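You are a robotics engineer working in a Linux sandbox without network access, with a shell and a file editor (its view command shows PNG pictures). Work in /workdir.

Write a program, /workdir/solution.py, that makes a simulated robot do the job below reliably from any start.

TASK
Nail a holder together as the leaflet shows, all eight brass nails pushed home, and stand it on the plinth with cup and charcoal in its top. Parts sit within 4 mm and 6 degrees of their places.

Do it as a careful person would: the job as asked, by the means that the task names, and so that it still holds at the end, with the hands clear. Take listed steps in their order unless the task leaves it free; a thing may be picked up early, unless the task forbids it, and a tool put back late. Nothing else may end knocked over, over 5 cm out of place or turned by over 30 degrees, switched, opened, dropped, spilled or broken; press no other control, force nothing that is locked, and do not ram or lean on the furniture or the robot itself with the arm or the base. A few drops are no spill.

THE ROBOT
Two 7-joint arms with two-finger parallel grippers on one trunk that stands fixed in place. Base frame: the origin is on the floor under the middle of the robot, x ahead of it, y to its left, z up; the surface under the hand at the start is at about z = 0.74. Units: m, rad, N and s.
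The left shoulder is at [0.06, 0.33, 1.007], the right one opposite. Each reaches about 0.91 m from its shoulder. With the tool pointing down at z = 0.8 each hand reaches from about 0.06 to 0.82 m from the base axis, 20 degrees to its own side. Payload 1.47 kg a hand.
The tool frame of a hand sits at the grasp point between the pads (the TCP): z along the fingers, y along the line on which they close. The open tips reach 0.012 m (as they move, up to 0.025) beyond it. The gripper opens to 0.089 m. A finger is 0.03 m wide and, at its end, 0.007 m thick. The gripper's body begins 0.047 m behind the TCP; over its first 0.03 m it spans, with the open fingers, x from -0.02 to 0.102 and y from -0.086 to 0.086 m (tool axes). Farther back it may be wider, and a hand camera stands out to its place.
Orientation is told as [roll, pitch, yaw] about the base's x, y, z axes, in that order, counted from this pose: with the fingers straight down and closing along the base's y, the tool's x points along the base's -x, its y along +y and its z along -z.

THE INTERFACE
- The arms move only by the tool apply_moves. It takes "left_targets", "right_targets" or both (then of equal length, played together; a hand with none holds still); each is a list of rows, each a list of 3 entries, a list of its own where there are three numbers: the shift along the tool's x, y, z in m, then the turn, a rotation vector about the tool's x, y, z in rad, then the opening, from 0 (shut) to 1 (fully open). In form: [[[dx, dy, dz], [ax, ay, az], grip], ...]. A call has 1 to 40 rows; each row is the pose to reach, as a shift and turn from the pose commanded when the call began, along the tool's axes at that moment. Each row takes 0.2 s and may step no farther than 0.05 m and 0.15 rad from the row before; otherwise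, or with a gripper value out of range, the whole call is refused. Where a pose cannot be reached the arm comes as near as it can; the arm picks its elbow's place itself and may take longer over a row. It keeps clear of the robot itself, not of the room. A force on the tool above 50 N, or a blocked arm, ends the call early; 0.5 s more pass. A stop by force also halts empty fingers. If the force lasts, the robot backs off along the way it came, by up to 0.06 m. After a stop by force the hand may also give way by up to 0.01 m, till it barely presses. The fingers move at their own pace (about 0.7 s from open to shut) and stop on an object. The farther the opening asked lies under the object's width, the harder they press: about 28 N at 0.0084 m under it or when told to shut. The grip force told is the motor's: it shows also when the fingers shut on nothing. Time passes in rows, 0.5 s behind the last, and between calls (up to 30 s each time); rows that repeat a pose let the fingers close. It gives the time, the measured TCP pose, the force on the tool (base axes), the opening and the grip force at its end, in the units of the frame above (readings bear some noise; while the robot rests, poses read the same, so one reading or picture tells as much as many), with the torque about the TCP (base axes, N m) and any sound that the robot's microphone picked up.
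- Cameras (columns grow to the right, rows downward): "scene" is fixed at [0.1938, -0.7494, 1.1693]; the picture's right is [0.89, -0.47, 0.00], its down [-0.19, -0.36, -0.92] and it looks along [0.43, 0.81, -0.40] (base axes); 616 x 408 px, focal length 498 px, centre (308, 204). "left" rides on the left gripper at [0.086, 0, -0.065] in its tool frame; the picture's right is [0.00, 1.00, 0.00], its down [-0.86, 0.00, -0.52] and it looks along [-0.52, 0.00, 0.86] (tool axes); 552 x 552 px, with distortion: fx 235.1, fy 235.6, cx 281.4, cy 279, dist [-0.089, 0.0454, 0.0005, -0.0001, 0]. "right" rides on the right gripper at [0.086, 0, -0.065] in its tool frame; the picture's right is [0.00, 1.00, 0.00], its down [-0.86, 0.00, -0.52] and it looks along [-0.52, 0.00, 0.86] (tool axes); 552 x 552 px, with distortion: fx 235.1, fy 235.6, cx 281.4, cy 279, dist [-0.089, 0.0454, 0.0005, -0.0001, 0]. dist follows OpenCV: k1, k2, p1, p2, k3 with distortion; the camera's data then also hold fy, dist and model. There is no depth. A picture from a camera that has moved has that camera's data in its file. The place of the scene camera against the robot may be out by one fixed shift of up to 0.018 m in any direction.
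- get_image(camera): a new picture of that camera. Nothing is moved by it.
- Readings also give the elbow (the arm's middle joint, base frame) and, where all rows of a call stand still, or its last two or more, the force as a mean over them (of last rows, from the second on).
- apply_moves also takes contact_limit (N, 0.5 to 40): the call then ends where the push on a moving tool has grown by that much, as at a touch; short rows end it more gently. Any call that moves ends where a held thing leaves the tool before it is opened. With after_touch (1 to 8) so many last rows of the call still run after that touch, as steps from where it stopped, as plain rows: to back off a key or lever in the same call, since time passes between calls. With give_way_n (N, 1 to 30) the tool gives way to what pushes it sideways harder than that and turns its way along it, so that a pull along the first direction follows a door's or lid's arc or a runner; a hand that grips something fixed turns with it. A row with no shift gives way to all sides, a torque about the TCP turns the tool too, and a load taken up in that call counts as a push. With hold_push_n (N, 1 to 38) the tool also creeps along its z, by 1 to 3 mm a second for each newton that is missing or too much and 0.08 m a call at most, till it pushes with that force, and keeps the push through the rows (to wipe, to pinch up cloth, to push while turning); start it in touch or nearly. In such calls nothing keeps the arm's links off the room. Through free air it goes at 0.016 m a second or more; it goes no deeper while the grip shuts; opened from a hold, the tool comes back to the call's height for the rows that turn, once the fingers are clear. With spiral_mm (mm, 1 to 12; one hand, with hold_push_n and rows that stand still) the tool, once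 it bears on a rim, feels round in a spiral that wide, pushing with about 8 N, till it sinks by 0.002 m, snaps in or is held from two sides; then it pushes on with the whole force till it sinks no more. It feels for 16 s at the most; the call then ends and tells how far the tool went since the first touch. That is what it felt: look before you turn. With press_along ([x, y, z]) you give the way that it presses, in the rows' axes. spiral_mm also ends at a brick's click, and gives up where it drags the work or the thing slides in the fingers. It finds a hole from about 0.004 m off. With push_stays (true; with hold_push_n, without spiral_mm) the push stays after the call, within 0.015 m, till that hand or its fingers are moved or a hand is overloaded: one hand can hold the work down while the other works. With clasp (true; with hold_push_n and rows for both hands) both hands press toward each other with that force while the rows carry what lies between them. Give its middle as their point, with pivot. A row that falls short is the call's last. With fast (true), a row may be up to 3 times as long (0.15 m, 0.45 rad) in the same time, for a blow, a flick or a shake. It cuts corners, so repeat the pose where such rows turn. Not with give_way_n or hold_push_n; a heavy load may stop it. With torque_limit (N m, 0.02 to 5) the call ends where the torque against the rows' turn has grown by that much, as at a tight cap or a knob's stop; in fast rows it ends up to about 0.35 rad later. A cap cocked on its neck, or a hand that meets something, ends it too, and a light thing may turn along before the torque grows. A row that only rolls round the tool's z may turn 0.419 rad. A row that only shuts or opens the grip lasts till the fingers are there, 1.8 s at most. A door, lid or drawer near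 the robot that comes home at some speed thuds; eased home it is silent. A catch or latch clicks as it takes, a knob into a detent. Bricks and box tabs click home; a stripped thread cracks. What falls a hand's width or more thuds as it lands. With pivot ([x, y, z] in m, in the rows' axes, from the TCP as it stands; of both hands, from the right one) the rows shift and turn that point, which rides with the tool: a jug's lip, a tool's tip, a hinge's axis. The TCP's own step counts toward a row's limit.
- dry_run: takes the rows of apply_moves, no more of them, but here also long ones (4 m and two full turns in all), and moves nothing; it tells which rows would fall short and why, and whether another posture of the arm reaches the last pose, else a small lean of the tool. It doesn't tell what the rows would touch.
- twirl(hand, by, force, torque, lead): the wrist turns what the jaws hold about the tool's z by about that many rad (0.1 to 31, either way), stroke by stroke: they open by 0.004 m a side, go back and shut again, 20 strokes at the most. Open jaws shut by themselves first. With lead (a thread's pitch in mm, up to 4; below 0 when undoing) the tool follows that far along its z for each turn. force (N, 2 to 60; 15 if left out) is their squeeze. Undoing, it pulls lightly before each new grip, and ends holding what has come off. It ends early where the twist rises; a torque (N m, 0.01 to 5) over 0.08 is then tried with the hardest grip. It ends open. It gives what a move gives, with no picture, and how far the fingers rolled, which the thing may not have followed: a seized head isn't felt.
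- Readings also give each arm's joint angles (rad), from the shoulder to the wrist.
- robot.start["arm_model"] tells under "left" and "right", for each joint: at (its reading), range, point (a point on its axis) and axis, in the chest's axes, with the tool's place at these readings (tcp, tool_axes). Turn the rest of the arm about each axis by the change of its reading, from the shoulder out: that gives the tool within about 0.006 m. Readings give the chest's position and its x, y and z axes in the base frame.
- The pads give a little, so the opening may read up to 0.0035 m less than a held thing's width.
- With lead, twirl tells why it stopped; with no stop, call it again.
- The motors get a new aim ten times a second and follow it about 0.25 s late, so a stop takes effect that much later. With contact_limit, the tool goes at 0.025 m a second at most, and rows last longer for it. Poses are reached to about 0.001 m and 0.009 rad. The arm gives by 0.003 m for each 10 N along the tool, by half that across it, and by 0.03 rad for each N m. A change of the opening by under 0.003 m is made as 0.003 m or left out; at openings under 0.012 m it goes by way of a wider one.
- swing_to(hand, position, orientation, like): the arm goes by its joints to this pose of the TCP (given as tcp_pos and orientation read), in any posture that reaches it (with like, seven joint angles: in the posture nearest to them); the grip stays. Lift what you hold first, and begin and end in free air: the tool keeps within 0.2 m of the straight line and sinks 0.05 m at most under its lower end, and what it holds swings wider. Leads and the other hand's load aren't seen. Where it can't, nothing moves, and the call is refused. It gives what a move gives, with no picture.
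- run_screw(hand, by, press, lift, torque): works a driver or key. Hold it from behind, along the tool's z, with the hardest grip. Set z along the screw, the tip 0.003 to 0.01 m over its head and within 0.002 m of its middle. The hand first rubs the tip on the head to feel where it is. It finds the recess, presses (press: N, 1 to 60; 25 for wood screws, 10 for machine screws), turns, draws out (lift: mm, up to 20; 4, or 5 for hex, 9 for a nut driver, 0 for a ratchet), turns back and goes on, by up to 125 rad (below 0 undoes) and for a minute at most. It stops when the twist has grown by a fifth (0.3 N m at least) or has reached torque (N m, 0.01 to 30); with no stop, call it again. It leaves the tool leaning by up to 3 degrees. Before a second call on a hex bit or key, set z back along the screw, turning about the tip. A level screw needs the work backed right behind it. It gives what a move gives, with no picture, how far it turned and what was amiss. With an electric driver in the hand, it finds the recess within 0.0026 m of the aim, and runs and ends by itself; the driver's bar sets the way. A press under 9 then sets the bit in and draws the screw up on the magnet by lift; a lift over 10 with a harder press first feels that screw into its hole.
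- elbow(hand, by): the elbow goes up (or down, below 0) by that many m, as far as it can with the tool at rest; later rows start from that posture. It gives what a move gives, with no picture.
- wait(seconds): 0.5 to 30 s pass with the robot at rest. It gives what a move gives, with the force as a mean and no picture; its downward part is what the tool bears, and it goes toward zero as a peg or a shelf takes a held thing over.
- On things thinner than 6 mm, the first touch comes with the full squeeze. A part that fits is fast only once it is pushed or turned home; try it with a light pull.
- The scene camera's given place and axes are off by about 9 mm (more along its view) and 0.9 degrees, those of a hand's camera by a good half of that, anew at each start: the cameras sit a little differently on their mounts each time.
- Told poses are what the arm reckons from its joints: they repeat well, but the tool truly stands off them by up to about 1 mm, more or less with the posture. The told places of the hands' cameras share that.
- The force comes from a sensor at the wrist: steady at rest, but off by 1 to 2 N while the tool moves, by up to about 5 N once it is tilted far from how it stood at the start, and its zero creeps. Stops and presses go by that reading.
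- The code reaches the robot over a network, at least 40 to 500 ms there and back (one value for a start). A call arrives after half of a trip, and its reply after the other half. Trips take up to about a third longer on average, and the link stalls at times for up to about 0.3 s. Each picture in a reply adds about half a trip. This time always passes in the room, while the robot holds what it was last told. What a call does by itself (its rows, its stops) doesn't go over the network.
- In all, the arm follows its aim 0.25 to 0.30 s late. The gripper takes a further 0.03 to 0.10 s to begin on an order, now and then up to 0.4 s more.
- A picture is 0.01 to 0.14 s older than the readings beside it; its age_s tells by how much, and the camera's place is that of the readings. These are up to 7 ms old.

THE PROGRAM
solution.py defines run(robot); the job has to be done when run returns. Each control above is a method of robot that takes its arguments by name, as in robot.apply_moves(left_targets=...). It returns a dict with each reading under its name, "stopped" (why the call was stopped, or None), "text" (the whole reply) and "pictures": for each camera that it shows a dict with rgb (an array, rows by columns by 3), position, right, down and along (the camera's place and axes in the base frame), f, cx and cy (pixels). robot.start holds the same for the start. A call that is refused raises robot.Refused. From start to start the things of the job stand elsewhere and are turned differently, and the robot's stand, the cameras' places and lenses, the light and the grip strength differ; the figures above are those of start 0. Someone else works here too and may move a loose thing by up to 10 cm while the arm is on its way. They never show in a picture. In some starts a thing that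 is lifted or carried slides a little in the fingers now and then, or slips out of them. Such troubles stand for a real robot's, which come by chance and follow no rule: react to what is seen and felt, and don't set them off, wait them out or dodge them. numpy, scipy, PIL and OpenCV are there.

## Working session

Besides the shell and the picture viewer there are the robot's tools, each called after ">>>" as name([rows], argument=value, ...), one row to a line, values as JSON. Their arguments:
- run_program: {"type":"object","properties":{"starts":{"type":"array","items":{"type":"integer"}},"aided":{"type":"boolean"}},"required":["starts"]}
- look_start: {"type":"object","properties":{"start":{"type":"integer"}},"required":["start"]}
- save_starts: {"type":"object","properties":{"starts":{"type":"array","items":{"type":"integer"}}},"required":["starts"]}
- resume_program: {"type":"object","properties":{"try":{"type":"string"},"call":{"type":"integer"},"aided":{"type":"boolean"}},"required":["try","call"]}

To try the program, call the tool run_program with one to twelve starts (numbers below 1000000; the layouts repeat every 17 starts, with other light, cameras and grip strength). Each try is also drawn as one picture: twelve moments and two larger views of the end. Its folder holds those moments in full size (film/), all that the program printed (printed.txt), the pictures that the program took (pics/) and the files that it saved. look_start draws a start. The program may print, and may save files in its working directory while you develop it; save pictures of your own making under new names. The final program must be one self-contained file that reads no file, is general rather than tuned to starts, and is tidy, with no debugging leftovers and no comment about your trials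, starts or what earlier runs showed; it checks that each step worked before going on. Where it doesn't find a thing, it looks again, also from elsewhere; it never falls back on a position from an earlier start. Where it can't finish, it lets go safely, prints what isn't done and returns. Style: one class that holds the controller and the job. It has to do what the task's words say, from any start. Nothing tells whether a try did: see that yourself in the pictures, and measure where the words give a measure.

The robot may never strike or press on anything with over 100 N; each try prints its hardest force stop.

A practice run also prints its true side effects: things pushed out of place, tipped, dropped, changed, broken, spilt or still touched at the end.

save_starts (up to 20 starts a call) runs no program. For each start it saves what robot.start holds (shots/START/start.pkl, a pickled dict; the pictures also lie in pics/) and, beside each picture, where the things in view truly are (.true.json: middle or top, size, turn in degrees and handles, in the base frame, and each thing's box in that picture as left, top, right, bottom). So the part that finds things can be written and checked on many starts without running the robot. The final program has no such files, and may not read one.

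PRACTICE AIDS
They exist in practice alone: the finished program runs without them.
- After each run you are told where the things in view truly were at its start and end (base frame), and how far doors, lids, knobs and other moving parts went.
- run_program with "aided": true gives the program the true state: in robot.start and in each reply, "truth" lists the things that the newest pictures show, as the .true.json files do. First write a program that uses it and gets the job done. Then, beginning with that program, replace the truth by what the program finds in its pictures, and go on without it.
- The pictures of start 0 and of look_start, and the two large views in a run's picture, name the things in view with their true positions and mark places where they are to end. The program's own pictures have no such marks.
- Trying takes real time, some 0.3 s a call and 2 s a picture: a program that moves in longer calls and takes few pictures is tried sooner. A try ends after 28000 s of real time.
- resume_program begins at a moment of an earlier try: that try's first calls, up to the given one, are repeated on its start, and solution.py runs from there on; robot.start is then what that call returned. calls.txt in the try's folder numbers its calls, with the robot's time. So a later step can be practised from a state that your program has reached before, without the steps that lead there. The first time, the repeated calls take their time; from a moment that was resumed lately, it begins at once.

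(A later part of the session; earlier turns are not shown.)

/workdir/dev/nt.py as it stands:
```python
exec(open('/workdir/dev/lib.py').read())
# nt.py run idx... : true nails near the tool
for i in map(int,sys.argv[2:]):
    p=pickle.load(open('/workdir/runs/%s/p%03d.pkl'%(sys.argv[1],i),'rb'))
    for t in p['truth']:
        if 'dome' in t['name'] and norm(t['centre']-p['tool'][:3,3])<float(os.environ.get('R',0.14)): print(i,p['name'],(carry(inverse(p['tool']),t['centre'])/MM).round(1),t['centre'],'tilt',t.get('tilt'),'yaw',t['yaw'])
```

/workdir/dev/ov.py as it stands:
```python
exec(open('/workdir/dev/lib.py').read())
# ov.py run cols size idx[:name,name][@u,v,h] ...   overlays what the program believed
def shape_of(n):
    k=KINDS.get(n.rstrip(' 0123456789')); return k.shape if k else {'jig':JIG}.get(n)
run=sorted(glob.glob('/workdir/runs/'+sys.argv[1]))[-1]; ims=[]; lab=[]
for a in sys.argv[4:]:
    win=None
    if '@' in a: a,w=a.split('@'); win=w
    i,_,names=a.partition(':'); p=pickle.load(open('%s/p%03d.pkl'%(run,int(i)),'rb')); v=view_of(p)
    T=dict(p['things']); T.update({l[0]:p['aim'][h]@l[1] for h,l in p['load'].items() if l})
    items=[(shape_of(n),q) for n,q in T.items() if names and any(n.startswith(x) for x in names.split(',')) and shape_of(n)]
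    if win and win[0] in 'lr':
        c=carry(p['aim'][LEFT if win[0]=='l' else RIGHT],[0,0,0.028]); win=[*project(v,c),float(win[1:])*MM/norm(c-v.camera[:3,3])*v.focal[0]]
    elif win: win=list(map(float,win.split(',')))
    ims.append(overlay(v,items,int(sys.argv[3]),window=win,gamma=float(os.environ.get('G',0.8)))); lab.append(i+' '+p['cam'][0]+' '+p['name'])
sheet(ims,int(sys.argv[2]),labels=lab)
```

View /workdir/tmp/m.png

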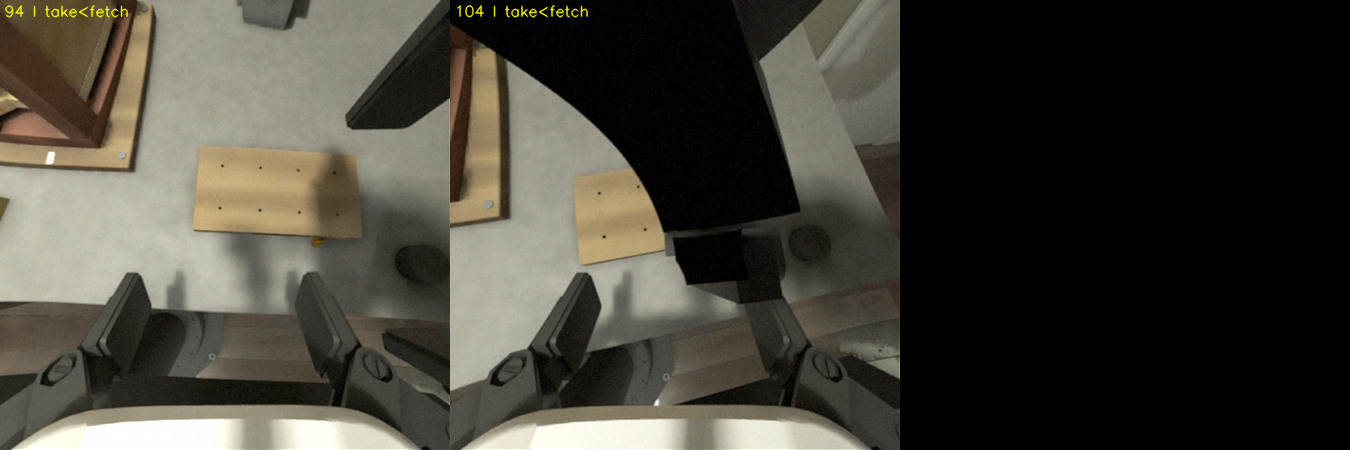

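```bash
cd /workdir && dev/L 028_start39 78 86 200 | grep -v "pic"; dev/G 028_start39 86 870 200 | grep -v "  press\|push?\|refit keyhole\|hole \[\|in hand\|peck\|pushed to\|pressed to\|STATE" | awk -F'[# ]' '$2>480'
```

```text
#78 174s swing l <[420.2 300.4 960.2] [-0.2 0.2 180]> e [0.2 0.4 0.2] F [0.2 -0.5 -0.3] w 88.7 0.1 q [-0 -0.4 0.1 2.4 0 1.1 0]
#79 177s swing r <[335.8 -4.1 871.2] [5 -0.2 -92.1]> e [0.4 -0.2 -0.2] F [-0.1 -0.7 -0.6] w 88.7 0 q [1.5 -0 -0.6 2.4 -0.1 0.7 -0.5]
#80 178s move r <[335.4 -4.4 855.9] [5 -0.1 -91.6]> e [0 -0.5 -0.5] F [-0.1 -1 -0.4] w 88.7 0.1
#81 178s refit nail 3 0.9609 <[336.8 -26.6 744.4] [-178.8 89.9 -87.5]> by [0.1995 -0.1378 -0.1237] [-0.0851 -0.0014 3.0554] True
#82 180s move r <[334.9 -3.9 856.3] [5 -0 -88.8]> e [0.5 0.2 0.1] F [-0.1 -0.8 -0.5] w 7.5 0.1
#83 185s move r <[334.6 -4 766] [5 -0 -88.8]> e [0.2 0.1 3.3] F [-0.2 -0.8 -0.4] w 7.5 0.1 stopped in row 12 (right hand): CONTACT
#84 186s move r <[334.6 -4 766] [5 -0 -88.8]> e [0.2 0.1 0] F [-0.4 -0.6 -0.6] w 0 18.8
#85 187s move r <[334.6 -4 766] [5 -0 -88.8]> e [0.2 0.1 0] F [-0.2 -0.7 -0.4] w 8.2 0
#85 187s TROUBLE the right hand missed the nail 3 
#85 187s === STATE 85 trouble
#86 192s move r <[334.4 -4.7 836.1] [5 -0 -88.8]> e [0 -0.6 0.1] F [0.3 -1 -0.7] w 8.2 0
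#505 974s === STEP push nail 3 home in keyhole panel 2
#505 974s fetch fallen nail 9 right 7.6 g381 left 1.0 g22 right 0.0 g0
#510 992s refit fallen nail 9 0.96 <[353.5 34.7 744.9] [90 0 -178.2]> by[0.73 0.07 0.40] [-0.00 -0.02 0.06] True
#522 1017s refit fallen nail 9 0.96 <[376.2 -92.3 830.5] [19.4 -38.7 167.1]> by[1.02 -0.48 0.81] [0.62 3.72 0.01] True
#534 1036s refit fallen nail 9 0.94 <[393.9 -91 888.6] [-58.6 -79.5 -27.7]> by[-0.70 0.43 -1.67] [0 0 0] True
#544 1054s refit fallen nail 9 0.82 <[531.6 9.8 870.3] [-176.4 6 -89.7]> by[0.55 -0.44 -0.04] [-5.87 -0 -0] True
#548 1061s refit fallen nail 9 0.83 <[533.8 3.5 868.2] [-176.2 0.4 -89.6]> by[-0.80 0.22 0.01] [-0.28 -0 0] True
#576 1104s === STEP push nail 4 home in keyhole panel 2
#576 1104s fetch nail 8 right 8.7 g415 left 1.0 g27 right 0.3 g0
#580 1115s refit nail 8 0.87 <[362.4 -324.8 744.3] [90 0.1 164.3]> by[-0.08 -0.16 -0.24] [-0.05 -0.05 -1.41] True
#583 1120s TROUBLE the right hand met something 
#603 1147s fallen nail 0.19 [361.85 -325.11 744.5] 0.86 <[363 -324.6 744.5] [-161.7 90 0]>
#608 1186s refit fallen nail 10 0.95 <[362 -323.9 744.9] [-166 89.9 -5.2]> by[-0.94 0.71 0.43] [-0.00 -0.06 -0.80] True
#632 1229s fallen nail 0.19 [349.53 -323.61 744.5] 0.89 <[350.6 -322.6 744.5] [-141.9 90 0]>
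#637 1270s refit fallen nail 11 0.96 <[350.5 -321.6 744.2] [-110.2 90 29.8]> by[-0.11 1.03 -0.25] [0.02 -0.04 -1.95] True
#661 1315s fallen nail 0.21 [319.97 -319.11 744.5] 0.89 <[319.7 -321 744.5] [-109.7 90 0]>
#663 1348s refit fallen nail 12 0.96 <[320.3 -318.8 744.6] [116.8 90 -130.8]> by[0.58 2.13 0.13] [-0.02 0.02 2.65] True
#687 1397s fallen nail 0.21 [318.29 -316.11 744.5] 0.85 <[317.7 -316.6 744.5] [-84.2 90 0]>
#691 1437s refit fallen nail 13 0.71 <[316.9 -316.8 744] [114 90 -159.9]> by[-0.80 -0.17 -0.47] [-0.00 0.02 1.89] True
#715 1488s fallen nail 0.22 [319.36 -314.61 744.5] 0.86 <[318.1 -315.3 744.5] [-89.8 90 0]>
#719 1526s refit fallen nail 14 0.68 <[317.6 -315 744.5] [-115.7 89.9 -35.5]> by[-0.58 0.29 -0.02] [-0.03 -0.05 -9.61] True
#743 1576s fallen nail 0.21 [318.55 -314.61 744.5] 0.85 <[318.3 -313.7 742] [0 0 -1.8]>
#743 1576s fetch fallen nail 15 right 7.2 g21 left 0.1 g0
#746 1595s refit fallen nail 15 0.82 <[318.2 -312.7 741.8] [0 0 46]> by[-0.18 1.03 -0.20] [-0.00 0.03 2.85] True
#750 1602s TROUBLE the right hand missed the fallen nail 15 
#759 1617s refused 3 <[241.8 -325.1 958.4] [0 -0 98.4]> [-0.94 -1.44 0.59 2.79 0.59 1.73 0.67]
#760 1619s refused 2 <[241.8 -325.1 958.4] [0 -0 98.4]> [-0.94 -1.44 0.59 2.79 0.59 1.73 0.67]
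#761 1620s refused 1 <[241.8 -325.1 958.4] [0 -0 98.4]> [-0.94 -1.44 0.59 2.79 0.59 1.73 0.67]
#761 1620s refused 0 <[242.7 -317.7 958.6] [-0.1 -0.1 103.3]> [-0.88 -1.42 0.58 2.79 0.58 1.71 0.64]
#762 1622s refused 0 <[241.8 -325.1 958.4] [0 -0 98.4]> [-0.94 -1.44 0.59 2.79 0.59 1.73 0.67]
#774 1641s fallen nail 0.20 [319.16 -316.11 744.5] 0.87 <[320.5 -315 742] [0 -0 1.9]>
#774 1641s fetch fallen nail 16 right 6.0 g21 left 0.1 g0
#777 1659s refit fallen nail 16 0.70 <[319.9 -313.5 741.7] [0 0 63.3]> by[-0.63 1.51 -0.29] [-0.00 0.02 1.40] True
#781 1667s TROUBLE the right hand missed the fallen nail 16 
#802 1702s fallen nail 0.17 [325.40 -311.61 756.48] 0.81 <[321.9 -315.2 745.2] [-106.1 -15.1 22.9]>
#806 1739s refit fallen nail 17 0.85 <[322.1 -312.7 744.4] [-106.1 -15.1 22.8]> by[0.22 2.54 -0.85] [-0.04 0.03 -0.10] True
#816 1795s TROUBLE no hand can look there 
#837 1973s TROUBLE no hand can look there 
#857 2146s TROUBLE no hand can look there 
```

```bash
cd /workdir && dev/L 028_start39 576 584 200; dev/L 028_start39 743 750 200;  dev/L 028_start39 802 822 260 | grep -v "push?"; R=0.06 python3 dev/nt.py 028_start39 $(grep -h "pic.*\(take<\|push<\)" runs/028_start39/log.txt | tail -9 | awk '{print $5}');  python3 dev/ov.py 028_start39 5 330 $(grep -h "pic.*\(take<\|push<\)" runs/028_start39/log.txt | tail -9 | awk '{print $5"@276,330,110"}')
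```

```text
#576 1104s move r <[530.6 2.8 894.2] [-0.1 -3.5 0]> e [0.2 -0.3 -0.3] F [1.2 -0.5 -0.6] w 0 18.4
#576 1104s === STATE 576 after push nail 3 home in keyhole panel 2
#576 1104s === STEP push nail 4 home in keyhole panel 2
#576 1104s fetch nail 8 right 8.7 g415 left 1.0 g27 right 0.3 g0
#577 1112s move r <[530.8 2.9 894.2] [-0.1 -3.5 0]> e [0.4 -0.2 -0.3] F [1.2 -0.7 -0.5] w 88.4 0.1
#578 1114s swing r <[361.4 -337.2 821.6] [-0.1 0.1 -94.4]> e [-0.1 -0.4 0.2] F [1.9 -0.8 -0.4] w 88.4 0 q [0 -0.3 -0 2.8 -0 0.6 -1.5]
#579 1115s move r <[361.5 -336.9 806.7] [-0 0.2 -94.3]> e [-0 -0.1 0.3] F [1.5 -0.6 -0.6] w 88.4 0.1
#580 1115s pic 80 r take<fetch
#580 1115s refit nail 8 0.8725 <[362.4 -324.8 744.3] [90 0.1 164.3]> by [-0.087 -0.1602 -0.2464] [-0.0514 -0.0581 -1.4164] True
#581 1116s move r <[361.1 -336.9 806.6] [0 0.2 -95.6]> e [-0 0.1 0.5] F [1.3 -0.5 -0.6] w 15.3 0
#582 1120s move r <[361.4 -336.9 768.7] [0 0.2 -95.6]> e [0.3 0.1 6.1] F [0.6 -0.7 0.3] w 15.3 0.3 stopped in row 8 (right hand): CONTACT
#583 1120s move r <[360.6 -336.6 806.3] [0.1 0.2 -95.6]> e [-0.5 0.4 0.2] F [1.1 -0.9 -0.5] w 15.3 0
#583 1120s TROUBLE the right hand met something 
#583 1120s === STATE 583 trouble
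#584 1122s move r <[361 -336.7 806.2] [0 0.2 -95.6]> e [-0.1 0.3 0.1] F [0.9 -0.9 -0.4] w 88.7 0.1
#743 1576s pic 139 r look<looks_at
#743 1576s fallen nail 0.2193 [318.555 -314.616 744.5] 0.8566 <[318.3 -313.7 742] [0 0 -1.8]>
#743 1576s fetch fallen nail 15 right 7.2 g21 left 0.1 g0
#744 1592s swing r <[298.8 -305.3 878] [-56.2 -66.6 134.9]> e [0.2 -1 0] F [2.6 -1.7 -0.2] w 88.4 0.1 q [0.7 -0.7 -1.7 2.8 0.4 1.1 0.4]
#745 1595s swing r <[312.5 -319.4 817.3] [-0.1 40 -137]> e [-0.1 -0.3 -0.2] F [1.6 -1 -0.5] w 88.4 0.2 q [0.9 -0.8 -1.3 2.8 2.6 -0.3 2.4]
#746 1595s pic 140 r take<fetch
#746 1595s refit fallen nail 15 0.8204 <[318.2 -312.7 741.8] [0 0 46]> by [-0.1811 1.0344 -0.2046] [-0.0046 0.0321 2.8516] True
#747 1596s move r <[313.2 -318.6 817.6] [-0.1 40.1 -134]> e [0.5 -0.2 0.3] F [1.4 -0.6 -0.9] w 13.6 0
#748 1600s move r <[312.6 -318.4 774.2] [-0.1 40.1 -134]> e [-0.1 -0 0.4] F [1.7 -1 -0.3] w 13.6 0
#749 1601s move r <[312.4 -318.8 774.8] [-0.1 40.1 -134]> e [-0.3 -0.4 1] F [0.7 -1.6 2.9] w 0 16.6
#750 1602s move r <[312.5 -318.8 773.9] [-0.1 40.1 -134]> e [-0.2 -0.4 0.1] F [1.6 -0.5 -0.3] w 13.9 0.1
#750 1602s TROUBLE the right hand missed the fallen nail 15 
#750 1602s === STATE 750 trouble
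#802 1702s pic 159 r look<looks_at
#802 1702s fallen nail 0.1743 [325.403 -311.616 756.484] 0.8142 <[321.9 -315.2 745.2] [-106.1 -15.1 22.9]>
#803 1733s move l <[419.8 299.8 959.9] [0.1 0.1 135.1]> e [-0.2 -0.2 -0.1] F [-0.9 -1.2 -0.9] w 88.4 0
#804 1736s swing r <[248.6 -721.7 1099.9] [-0.1 -0 -135]> e [-1.4 -1.7 -0.1] F [0.9 -0.7 -0.7] w 88.4 0 q [-1.2 -0.1 0.1 1.8 0 1.5 -1.9]
#805 1739s swing l <[328.5 -327.5 806.9] [-26.6 17.9 74.4]> e [1.2 0.5 0.3] F [-0.8 -0.9 -1.1] w 88.4 0 q [1.4 0.8 -0.3 1.7 -0.2 0.2 -0.3]
#806 1739s pic 160 l push<set_aside
#806 1739s refit fallen nail 17 0.8529 <[322.1 -312.7 744.4] [-106.1 -15.1 22.8]> by [0.2202 2.5456 -0.8532] [-0.0433 0.0356 -0.1093] True
#807 1742s move l <[327.3 -325 805.7] [-26.6 17.9 74.4]> e [-0.2 0.4 -0] F [-0.7 -1 -0.7] w 0 18.2
#808 1745s move l <[327.6 -325.1 767.2] [-26.6 17.9 74.4]> e [0.1 0.3 4.5] F [-0.7 -1.2 -0.7] w 0 19.1 stopped in row 9 (left hand): CONTACT
#809 1746s move l <[327.4 -324.9 768.3] [-26.6 17.9 74.4]> e [-0.2 0.2 0.1] F [-1 -0.9 -1.2] w 0 18.6
#810 1751s move l <[284.5 -326.8 768] [-26.6 17.9 74.4]> e [12.4 0.3 -0.2] F [-0.8 -1.2 -1] w 0 18.1 left hand out of reach, approached as far as the arm can: row 24 (row 24: the arm would meet the other arm; short by 0.005 m and 0.0 rad)
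#811 1752s move l <[284.6 -326.8 768.1] [-26.6 17.9 74.4]> e [12.5 0.3 -50.1] F [-1 -1.1 -0.9] w 0 18.9 left hand out of reach, approached as far as the arm can: row 1 (row 1: the arm would meet the other arm; short by 0.017 m and 0.0 rad)
#812 1754s move l <[284.6 -326.8 768] [-26.6 17.9 74.4]> e [0 0 -40.1] F [-0.8 -1.2 -1.2] w 0 19.2 left hand out of reach, approached as far as the arm can: row 1 (row 1: the arm would meet the other arm; short by 0.013 m and 0.0 rad)
#813 1766s move l <[284.6 -326.8 768] [-26.6 17.9 74.4]> e [0 0 -40.1] F [-0.8 -1 -0.9] w 0 19 left hand out of reach, approached as far as the arm can: row 1 (row 1: the arm would meet the other arm; short by 0.013 m and 0.0 rad)
#814 1776s move l <[284.6 -326.8 768] [-26.6 17.9 74.4]> e [0 0 -40.1] F [-0.9 -1.1 -1.1] w 0 18.5 left hand out of reach, approached as far as the arm can: row 1 (row 1: the arm would meet the other arm; short by 0.013 m and 0.0 rad)
#815 1787s move l <[284.6 -326.8 768] [-26.6 17.9 74.4]> e [0 0 -40.1] F [-0.6 -1.1 -1.1] w 0 18.4 left hand out of reach, approached as far as the arm can: row 1 (row 1: the arm would meet the other arm; short by 0.013 m and 0.0 rad)
#816 1795s move l <[284.6 -326.8 768] [-26.6 17.9 74.4]> e [0 0 -40.1] F [-0.4 -0.8 -1.2] w 0 18.8 left hand out of reach, approached as far as the arm can: row 1 (row 1: the arm would meet the other arm; short by 0.013 m and 0.0 rad)
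#816 1795s TROUBLE no hand can look there 
#816 1795s === STATE 816 trouble
#817 1805s move l <[284.6 -326.8 768.1] [-26.6 17.9 74.4]> e [0 0 -40] F [-0.8 -0.9 -1.1] w 0 18.4 left hand out of reach, approached as far as the arm can: row 1 (row 1: the arm would meet the other arm; short by 0.013 m and 0.0 rad)
#818 1806s move l <[284.6 -326.8 768] [-26.6 17.9 74.4]> e [0 0 -40.1] F [-0.7 -1 -1.1] w 0 18.9 left hand out of reach, approached as far as the arm can: row 1 (row 1: the arm would meet the other arm; short by 0.013 m and 0.0 rad)
#819 1816s move l <[284.6 -326.8 768.1] [-26.6 17.9 74.4]> e [0 0 -40] F [-0.6 -1.1 -1.2] w 0 18.2 left hand out of reach, approached as far as the arm can: row 1 (row 1: the arm would meet the other arm; short by 0.013 m and 0.0 rad)
#820 1824s move l <[284.6 -326.8 768] [-26.6 17.9 74.4]> e [0 0 -40.1] F [-0.7 -1.1 -1] w 0 18.7 left hand out of reach, approached as far as the arm can: row 1 (row 1: the arm would meet the other arm; short by 0.013 m and 0.0 rad)
#821 1832s move l <[284.6 -326.8 768] [-26.6 17.9 74.4]> e [0 0 -40.1] F [-0.6 -1.1 -1.2] w 0 18.7 left hand out of reach, approached as far as the arm can: row 1 (row 1: the arm would meet the other arm; short by 0.013 m and 0.0 rad)
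#822 1843s move l <[284.6 -326.8 768] [-26.6 17.9 74.4]> e [0 0 -40.1] F [-0.4 -1.5 -1] w 0 19.5 left hand out of reach, approached as far as the arm can: row 1 (row 1: the arm would meet the other arm; short by 0.013 m and 0.0 rad)
```

View /workdir/tmp/m.png

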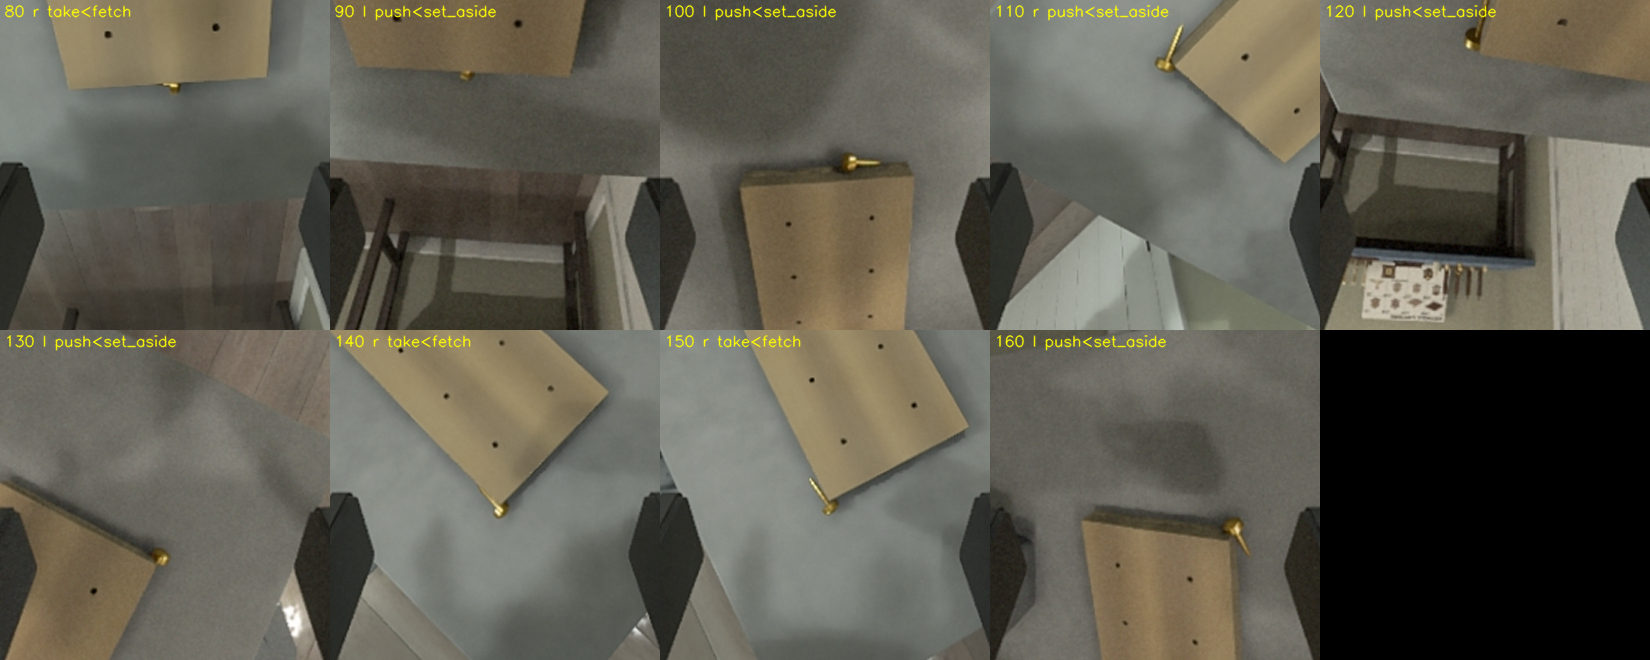

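```bash
cd /workdir && for r in "603 614" "632 643" "661 668" "687 696"; do dev/L 028_start39 $r 170 | grep -v "pic\|swing\|push?"; done; grep "located nail block" runs/0*_start{5,22,39}/log.txt | tail -5; dev/G 028_start36 0 560 200 | grep -v "  press\|refit keyhole\|hole \[\|in hand\|peck\|pushed to\|pressed to\|STATE\|located\|calibr" | grep "nail [0-9. ]*<\|fetch\|TROUBLE\|push?" | awk '/push\?/{n++; if(n>8) next} {print}'
```

```text
#603 1147s fallen nail 0.1946 [361.853 -325.116 744.5] 0.8691 <[363 -324.6 744.5] [-161.7 90 0]>
#604 1179s move l <[419.8 300.3 959.4] [0 0.2 -90.2]> e [-0.2 0.3 -0.6] F [-0.5 -0.2 -0.4] w 88.7 0
#607 1186s move l <[376.7 -334.9 807.7] [-3.8 -13.7 -88.5]> e [0.1 0.5 0.4] F [-0.3 -0.1 -0.3] w 88.7 0.1
#608 1186s refit fallen nail 10 0.9509 <[362 -323.9 744.9] [-166 89.9 -5.2]> by [-0.9492 0.7167 0.4301] [-0.0056 -0.0674 -0.8095] True
#609 1188s move l <[376.4 -334.2 807.4] [-4.2 -13.4 -88.4]> e [0.8 0.5 -0.4] F [-0.7 -0.3 -0.4] w 0 16.8
#610 1192s move l <[376.2 -334.3 767.5] [-4.2 -13.3 -88.4]> e [0.6 0.4 2.7] F [-1 -0.2 0.1] w 0 17.3 stopped in row 10 (left hand): CONTACT
#611 1192s move l <[376.3 -334.1 768.5] [-4.2 -13.3 -88.4]> e [0.1 0.2 0] F [-0.7 -0.5 -0.4] w 0 17
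#612 1198s move l <[333 -339.8 768.6] [-4.2 -13.3 -88.4]> e [-0.1 -0 0.1] F [-0.6 -0.5 -0.7] w 0 17.3
#613 1201s move l <[333 -339.6 818.4] [-4.2 -13.3 -88.4]> e [-0.1 0.2 -0.1] F [-0.5 -0.7 -0.6] w 0 16.8
#632 1229s fallen nail 0.1934 [349.534 -323.616 744.5] 0.8959 <[350.6 -322.6 744.5] [-141.9 90 0]>
#633 1261s move l <[420 170 959.7] [0 0.1 -90.2]> e [0 0 -0.3] F [-0.4 -1 -0.4] w 88.7 0.2
#636 1270s move l <[362.5 -333.8 806.1] [3.8 11.1 88.2]> e [-0.4 0.3 -0.9] F [-0.6 -0.6 -0.4] w 88.7 0.1
#637 1270s refit fallen nail 11 0.9624 <[350.5 -321.6 744.2] [-110.2 90 29.8]> by [-0.1191 1.0346 -0.2512] [0.0247 -0.0416 -1.9566] True
#638 1271s move l <[363.1 -332.8 806.3] [3.7 11.1 88.2]> e [0.3 0.3 -0.4] F [-0.8 -1 -0.4] w 0 17.4
#639 1275s move l <[363.1 -333 767.1] [3.8 11 88.2]> e [0.3 0.1 3.4] F [-0.8 -0.7 -0.1] w 0 17.1 stopped in row 10 (left hand): CONTACT
#640 1276s move l <[363 -333 768.1] [3.8 11.1 88.2]> e [-0.1 0 0] F [-0.7 -1 -0.7] w 0 16.7
#641 1282s move l <[302.8 -334.5 768.8] [3.7 11.1 88.2]> e [-0.5 -0 0.7] F [-0.7 -1 -0.5] w 0 16.7
#642 1285s move l <[302.7 -334.3 818.1] [3.8 11.1 88.2]> e [-0.6 0.2 0] F [-0.6 -1 -0.7] w 0 17.3
#661 1315s fallen nail 0.2182 [319.973 -319.116 744.5] 0.8958 <[319.7 -321 744.5] [-109.7 90 0]>
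#663 1348s refit fallen nail 12 0.9618 <[320.3 -318.8 744.6] [116.8 90 -130.8]> by [0.58 2.1328 0.1369] [-0.0255 0.0231 2.6568] True
#664 1350s move r <[329.4 -344.1 806.7] [9.9 5.7 -45.4]> e [-0.4 -0.1 0] F [1.3 -0.3 -0.1] w 0 17.7
#665 1354s move r <[329.4 -344.2 766.3] [9.9 5.7 -45.3]> e [-0.4 -0.2 2.6] F [0.9 -0.1 0.2] w 0 17.7 stopped in row 10 (right hand): CONTACT
#666 1355s move r <[329.6 -344.4 767.3] [9.9 5.7 -45.4]> e [0.2 -0.2 0] F [1 -0.6 -0.4] w 0 17.9
#667 1362s move r <[285.2 -305.6 767.2] [9.9 5.7 -45.3]> e [-0.2 -0.7 -0.1] F [1.5 -0.6 -0.1] w 0 17.8
#668 1364s move r <[285.5 -305 817.8] [9.9 5.7 -45.4]> e [0.1 -0.1 0.5] F [1.1 -0.7 -0.4] w 0 17.1
#687 1397s fallen nail 0.2128 [318.292 -316.116 744.5] 0.8574 <[317.7 -316.6 744.5] [-84.2 90 0]>
#688 1430s move l <[420 170.3 959.7] [0.2 0.1 179.8]> e [0 0.3 -0.3] F [-0.8 -1.2 -0.5] w 88.7 0
#691 1437s refit fallen nail 13 0.7107 <[316.9 -316.8 744] [114 90 -159.9]> by [-0.8059 -0.1746 -0.47] [-0.0094 0.0271 1.8972] True
#692 1439s move l <[325.2 -328.2 807.4] [-3 -28.9 -78.3]> e [-0.2 -0.5 -0.2] F [-1.1 -1.1 -0.8] w 0 18.3
#693 1442s move l <[326.1 -327.6 768.6] [-3 -28.9 -78.3]> e [0.7 0.1 4] F [-0.9 -1.1 -0.6] w 0 17.8 stopped in row 8 (left hand): CONTACT
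#694 1443s move l <[325.8 -327.2 769.6] [-3 -28.9 -78.3]> e [-0.3 0.4 0] F [-0.7 -0.9 -0.7] w 0 17.9
#695 1449s move l <[277.8 -328.6 770] [-3 -29 -78.3]> e [-0.1 -0.6 0.4] F [-0.7 -1.2 -0.8] w 0 17.1
#696 1451s move l <[277.6 -328 819.4] [-3 -28.9 -78.3]> e [-0.3 0 -0.2] F [-0.8 -1.4 -0.9] w 0 18.2
runs/010_start5/log.txt:#25 41s located nail block 0.6493 <[360.8 -242.8 740.1] [0 -0 -0.1]>
runs/017_start5/log.txt:#25 43s located nail block 0.6682 <[360.8 -242.8 740.2] [0 -0 0.1]>
runs/020_start5/log.txt:#25 42s located nail block 0.634 <[360.9 -242.9 740.1] [-0 -0 -0]>
runs/027_start22/log.txt:#25 40s located nail block 0.7001 <[360.8 -243.5 740.1] [0 -0 -0.1]>
runs/028_start39/log.txt:#25 39s located nail block 0.7338 <[360.8 -243.5 739] [0 -0 -0.3]>
#25 40s nail 0.26 0.92 <[351.9 23.4 744.5] [-133.1 90 0]>
#25 40s nail 0.24 0.91 <[388 76.8 744.5] [-111.9 90 0]>
#25 40s nail 0.23 0.95 <[416.3 -256.1 744.5] [-8.7 90 0]>
#25 40s nail 0.21 0.94 <[477.3 -139.2 744.5] [91.8 90 0]>
#25 40s nail 0.21 0.94 <[601.6 13.2 744.5] [11.9 90 0]>
#25 40s nail 0.20 0.95 <[524.1 -272 744.5] [-100.5 90 0]>
#25 40s nail 0.19 0.95 <[634.1 103.9 744.5] [117.8 90 0]>
#25 40s nail 0.18 0.91 <[553.3 -158.9 744.5] [-73.4 90 0]>
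#25 40s fetch side panel 1 left 0.3 g1 left 0.0 g1
#42 104s fetch side panel 2 left 0.7 g1 left 0.0 g1
#65 154s fetch keyhole panel 1 left 0.3 g1 left 0.6 g1
#82 187s fetch nail 2 right 0.4 g14 left 0.2 g1
#86 199s refit nail 2 0.94 <[388.2 77.7 744.3] [-84.5 90 27.2]> by[0.12 0.92 -0.15] [0.01 -0.03 -0.30] True
#101 235s refit nail 2 0.96 <[354.6 -259.2 799.9] [-159 43.2 104.6]> by[1.11 -0.94 -1.30] [-0 0 0] True
#110 253s refit nail 2 0.68 <[481.7 218.8 864.9] [176.7 2 105.5]> by[0.26 -0.04 -0.00] [0.75 -0 -0] True
#114 261s refit nail 2 0.64 <[482.6 211.4 862] [176.6 1.6 105.4]> by[-0.78 0.14 0.00] [0.35 -0 -0] True
#138 301s fetch nail 1 right 0.0 g14 left 0.1 g1
#143 318s refit nail 1 0.95 <[351.7 24.5 744.1] [-168.2 90 -33.3]> by[-0.18 1.03 -0.37] [-0.02 -0.03 1.79] True
#156 347s refit nail 1 0.96 <[354.7 -259.2 800.5] [-159.1 43.2 104.8]> by[0.68 -0.82 -1.79] [-0 0 -0] True
#165 366s refit nail 1 0.68 <[482.3 271.7 864.1] [-176.6 -0.7 -89.7]> by[0.51 0.02 -0.01] [-0.57 -0 -0] True
#169 374s refit nail 1 0.66 <[482.4 278.9 862.4] [-176.3 -0.6 -89.7]> by[-0.11 0.35 -0.00] [-0.27 -0 -0] True
#194 415s fetch nail 4 right 0.0 g15 left 0.0 g0
#197 426s refit nail 4 0.95 <[476.9 -138.8 744.7] [-125.9 90 142.7]> by[-0.33 0.39 0.15] [0.00 0.00 0.41] True
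#207 445s refit nail 4 0.93 <[362.4 19.4 839.6] [-159.4 43 104.4]> by[1.17 -1.74 -0.20] [0 -0 -0] True
#216 460s refit nail 4 0.85 <[581.4 209.9 870.4] [176.4 0.2 90.5]> by[0.38 0.49 0.00] [0.12 -0 0] True
#220 468s refit nail 4 0.83 <[580.5 204.1 868.3] [176.4 0.5 90.5]> by[-0.84 -0.87 0.00] [-0.34 -0 -0] True
#246 510s fetch nail 8 right 0.8 g15 left 0.2 g1
#250 520s refit nail 8 0.95 <[553.4 -161 744.4] [-132.2 89.9 -58.2]> by[0.14 -2.06 -0.07] [-0.10 -0.06 0.61] True
#262 546s refit nail 8 0.96 <[493.8 -168.7 839.6] [159.1 43.1 75.4]> by[1.23 -1.64 -0.98] [-0 -0 -0] True
#271 561s refit nail 8 0.78 <[578.1 279.9 869.5] [176.8 1.4 105.4]> by[0.82 0.38 -0.02] [0.39 -0 -0] True
#275 568s refit nail 8 0.70 <[580.1 286.7 868.3] [176.8 1.8 105.4]> by[-0.38 -0.24 0.00] [0.42 -0 0] True
#301 610s fetch trough left 0.0 g1 right 0.1 g56
#341 707s fetch keyhole panel 2 left 0.1 g1 left 0.0 g1
#358 742s push? 32.82 <[-17.4 -4.6 20.4] [-2.3 0.5 96.9]> [18.68 4.78 0] -0.00
#358 742s push? 29.17 <[-1.9 -14.1 22.2] [-7 7.7 -31.5]> [4.36 38.39 0] 0.00
#358 742s push? 24.14 <[5.1 -28.8 22] [-4 7.9 -3.3]> [-0.56 39.05 0] -0.00
#358 742s push? 37.14 <[20.8 -8.1 21.6] [-15.7 -2.8 93.6]> [-11.02 2.85 0] 0.00
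#358 742s push? 37.29 <[17.7 12.1 21] [-3 2.8 122.1]> [-11.29 -5.44 0] -0.00
#358 742s push? 20.95 <[0.2 19.5 23.1] [-5.9 15 -1.1]> [-1.59 -49.63 0] 0.00
#358 742s push? 19.20 <[3.6 12.3 22.5] [-8.7 8.5 -3.5]> [3.13 -40.90 0] 0.00
#358 742s push? 29.87 <[-17.2 15.1 21.3] [-5.3 3.3 120.3]> [25.83 -24.65 0] 0.00
#358 742s TROUBLE there is no way to shift the nail 7 
#360 777s fetch nail 3 right 0.2 g15 left 0.0 g1
#362 785s refit nail 3 0.94 <[415.6 -256.8 744.9] [-29 90 -20.3]> by[-0.72 -0.72 0.41] [-0.00 -0.02 -0.00] True
#372 806s refit nail 3 0.94 <[424.7 -258.2 839.4] [159.3 43.1 75.7]> by[1.57 -1.19 -1.57] [-0 0 0] True
#380 818s refit nail 3 0.74 <[480.7 68.4 864.7] [176.9 2.1 105.3]> by[1.05 0.71 -0.03] [0.61 -0 0] True
#384 826s refit nail 3 0.76 <[484.1 60.9 863.4] [176.7 1.1 105.4]> by[-1.83 -1.21 -0.00] [-0.33 -0 -0] True
#412 869s TROUBLE there is no way to shift the nail 7 
#413 902s TROUBLE there is no way to shift the nail 7 
#418 943s refit nail 5 0.93 <[599.8 12.2 744.7] [38.7 89.9 25.7]> by[-1.77 -0.98 0.17] [0.03 -0.06 -1.10] True
#456 1028s fetch fallen nail 9 right 2.8 g21 left 0.2 g1
#460 1046s refit fallen nail 9 0.89 <[586.9 14.5 741.5] [0.1 0.1 89.9]> by[1.56 -0.81 -0.52] [-0.06 0.07 -1.17] True
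#472 1073s refit fallen nail 9 0.92 <[422.9 -260.4 891.9] [132.9 61.8 46.5]> by[-2.28 -1.87 -1.54] [-0 -0 0] True
#476 1080s TROUBLE the left hand missed the fallen nail 9 
#482 1097s TROUBLE the fallen nail 9 slipped out of the right hand 
#502 1128s fetch nail 6 right 0.0 g14 left 0.2 g0
#505 1148s refit nail 6 0.95 <[522.9 -271.1 743.8] [-168.8 90 -69.4]> by[-1.14 0.90 -0.68] [-0.01 -0.00 -1.10] True
#518 1176s refit nail 6 0.95 <[495 -277 800.5] [-159.5 43.1 129.1]> by[1.89 0.39 -3.49] [0 -0 -0] True
#527 1194s refit nail 6 0.86 <[481 122.6 864] [-176.1 -1.7 -89.6]> by[0.46 -0.02 -0] [0.52 -0 -0] True
#531 1201s refit nail 6 0.85 <[483.3 129.9 861.8] [-176.1 -1.4 -89.6]> by[-1.01 0.21 0.00] [0.34 -0 -0] True
#557 1243s TROUBLE there is no way to shift the nail 7 
#558 1274s TROUBLE there is no way to shift the nail 7 
#558 1274s TROUBLE there is no way to shift the nail 7 
#558 1274s TROUBLE there is no way to shift the nail 7 
#558 1274s TROUBLE there is no way to shift the nail 7 
#558 1274s TROUBLE there is no way to shift the nail 7 
```

```bash
cd /workdir && cat dev/t_hard.py; sed -n '/^def hand_shape/,$p' src/b_shape.py; grep -n "def hand_probes" -A22 src/*.py | head -60; ls runs/028_start36/state*; python3 dev/ov.py 028_start36 3 500 5@276,276,276 6@276,276,276 7@276,276,276
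```

```text
exec(open('dev/lib.py').read())
def lg(self,*a):
    if a[0]=='push?': print('   push',a[1],eul(a[2]@DOWN),a[3].round(),round(a[4]/MM,1))
Job.log=lg
for s in map(int,sys.argv[1:]):
    self=offline_job(s); T=self.things; J=T['jig'].pose
    self.note('trough',TROUGH,J@BAY_A)
    for k in ('side panel 1','side panel 2','keyhole panel 1'): del T[k]
    for n in self.loose_nails():
        if self.picks(n,n.kind.grips): continue
        t=time.time(); W=self.picks(n,n.kind.all_grips); rel=inverse(J)@n.pose; G=n.kind.all_grips; i0=len(G)-36*22
        def d(w): i=[g is w.grip for g in G].index(True)-i0; return '%s %.1f skew %d c%d room %.1f'%(w.hand[0],w.cost,-180+10*(i//22),i%22//2,clearance([w.pose@w.grip.tool],w.grip.opening,self.others(n.name,'table'))[0]/MM)
        print(s,n.name,(rel[:2,3]/MM).round(),round(np.arctan2(rel[1,2],rel[0,2])/DEG),len(W),[d(w) for w in W[:2]],'%.0fs'%(time.time()-t),flush=True)
        if not W or W[0].cost>9:
            try: self.best_push(n); print('   %.0fs'%(time.time()-t))
            except Trouble as e: print('  ',e,'%.0fs'%(time.time()-t))
def hand_shape(width, margin=0.0):
    """Fingers, knuckles and body of a hand, in its tool frame."""
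    half, tip, m = width / 2 / MM, tip_reach(width) / MM, margin / MM
    parts = [convex([(x * a, y * b, z) for x, y, z in ((25 + m, 52 + m, m - 46), (37 + m, 52 + m, -150))
                     for a in (-1, 1) for b in (-1, 1)])]
    for side in (-1, 1):
        parts.append(box((-16 - m, 16 + m), (side * (half - m), side * (half + 7 + m)), (tip - 55, tip + m)))
        parts.append(box((-9 - m, 9 + m), (side * half, side * (half + 14 + m)), (tip - 55, tip - 11 + m)))
        parts.append(convex([(x, side * y, z) for x in (-17 - m, 17 + m) for y, z in (
            (half - m, tip - 42 + m), (half + 19 + m, tip - 42 + m), (half * 0.8 + 52 + m, tip - 64 - half / 3 + m),
            (half * 0.8 + 52 + m, -85), (10, -85))]))
    return union(*parts)


@functools.lru_cache(None)
def whole_hand(width_mm):
    """A hand with its camera, its cable and the wrist."""
    return union(hand_shape(width_mm * MM), box((-62, -30), (-20, 20), (-123, -77)), box((30, 116), (-22, 22), (-122, -57)),
                 convex([(55 * np.cos(a), 55 * np.sin(a), z) for a in np.arange(8) * np.pi / 4 for z in (-150, -330)]))


def filled(corners):
    """Points all over a convex body."""
    pairs = np.array(list(itertools.combinations(corners, 2)))
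    return np.vstack([corners] + [pairs[:, 0] * part + pairs[:, 1] * (1 - part) for part in (0.25, 0.5, 0.75)])


@functools.lru_cache(None)
def hand_probes(width_mm):
    """Points that stand for the hand in its tool frame, and the room that each needs."""
    half, tip = width_mm / 2, tip_reach(width_mm * MM) / MM
    bodies = [(3, [(x * a, 50 * b, z) for x, z in ((20, -47), (23, -77)) for a in (-1, 1) for b in (-1, 0, 1)]),
              (3, [(x * a, y * b, z) for x, y, z in ((27, 49, -95), (37, 42, -150)) for a in (-1, 1) for b in (-1, 1)]),
              (2, list(itertools.product((-56, -35), (-16, 16), (-118, -80.5))))]
    for side in (-1, 1):
        bodies += [(0, [(a * x, side * y, z) for a in (-1, 1) for y in (half, half + 7) for x, z in ((13, tip), (15.5, tip - 4))]),
                   (0.5, list(itertools.product((-15.5, 15.5), (side * half, side * (half + 7)), (tip - 42, tip - 8)))),
                   (0.5, list(itertools.product((-9, 9), [side * (half + 13)], (tip - 42, tip - 10)))),
                   (3, [(a * x, side * y, z) for a in (-1, 1) for x, y, z in (
                       (16, half + 2, tip - 42), (16, half + 18, tip - 42), (9, half * 0.8 + 51, tip - 59 - half / 2.5))])]
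    groups = [(room, filled(np.array(corners, float))) for room, corners in bodies]
    groups += [(24, [(89, 0, -82)]), (14, [(70, 0, -100), (52, 0, -112)]), (54, [(0, 0, z) for z in (-170, -210, -250)])]
    return (np.vstack([points for _, points in groups]) * MM,
            np.concatenate([np.full(len(points), room) for room, points in groups]) * MM)
src/b_shape.py:128:def hand_probes(width_mm):
src/b_shape.py-129-    """Points that stand for the hand in its tool frame, and the room that each needs."""
src/b_shape.py-130-    half, tip = width_mm / 2, tip_reach(width_mm * MM) / MM
src/b_shape.py-131-    bodies = [(3, [(x * a, 50 * b, z) for x, z in ((20, -47), (23, -77)) for a in (-1, 1) for b in (-1, 0, 1)]),
src/b_shape.py-132-              (3, [(x * a, y * b, z) for x, y, z in ((27, 49, -95), (37, 42, -150)) for a in (-1, 1) for b in (-1, 1)]),
src/b_shape.py-133-              (2, list(itertools.product((-56, -35), (-16, 16), (-118, -80.5))))]
src/b_shape.py-134-    for side in (-1, 1):
src/b_shape.py-135-        bodies += [(0, [(a * x, side * y, z) for a in (-1, 1) for y in (half, half + 7) for x, z in ((13, tip), (15.5, tip - 4))]),
src/b_shape.py-136-                   (0.5, list(itertools.product((-15.5, 15.5), (side * half, side * (half + 7)), (tip - 42, tip - 8)))),
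src/b_shape.py-137-                   (0.5, list(itertools.product((-9, 9), [side * (half + 13)], (tip - 42, tip - 10)))),
src/b_shape.py-138-                   (3, [(a * x, side * y, z) for a in (-1, 1) for x, y, z in (
src/b_shape.py-139-                       (16, half + 2, tip - 42), (16, half + 18, tip - 42), (9, half * 0.8 + 51, tip - 59 - half / 2.5))])]
src/b_shape.py-140-    groups = [(room, filled(np.array(corners, float))) for room, corners in bodies]
src/b_shape.py-141-    groups += [(24, [(89, 0, -82)]), (14, [(70, 0, -100), (52, 0, -112)]), (54, [(0, 0, z) for z in (-170, -210, -250)])]
src/b_shape.py-142-    return (np.vstack([points for _, points in groups]) * MM,
src/b_shape.py-143-            np.concatenate([np.full(len(points), room) for room, points in groups]) * MM)
runs/028_start36/state0025.pkl
runs/028_start36/state0042.pkl
runs/028_start36/state0065.pkl
runs/028_start36/state0082.pkl
runs/028_start36/state0138.pkl
runs/028_start36/state0194.pkl
runs/028_start36/state0246.pkl
runs/028_start36/state0301.pkl
runs/028_start36/state0341.pkl
runs/028_start36/state0358.pkl
runs/028_start36/state0412.pkl
runs/028_start36/state0413.pkl
runs/028_start36/state0476.pkl
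runs/028_start36/state0482.pkl
runs/028_start36/state0557.pkl
runs/028_start36/state0558.pkl
```

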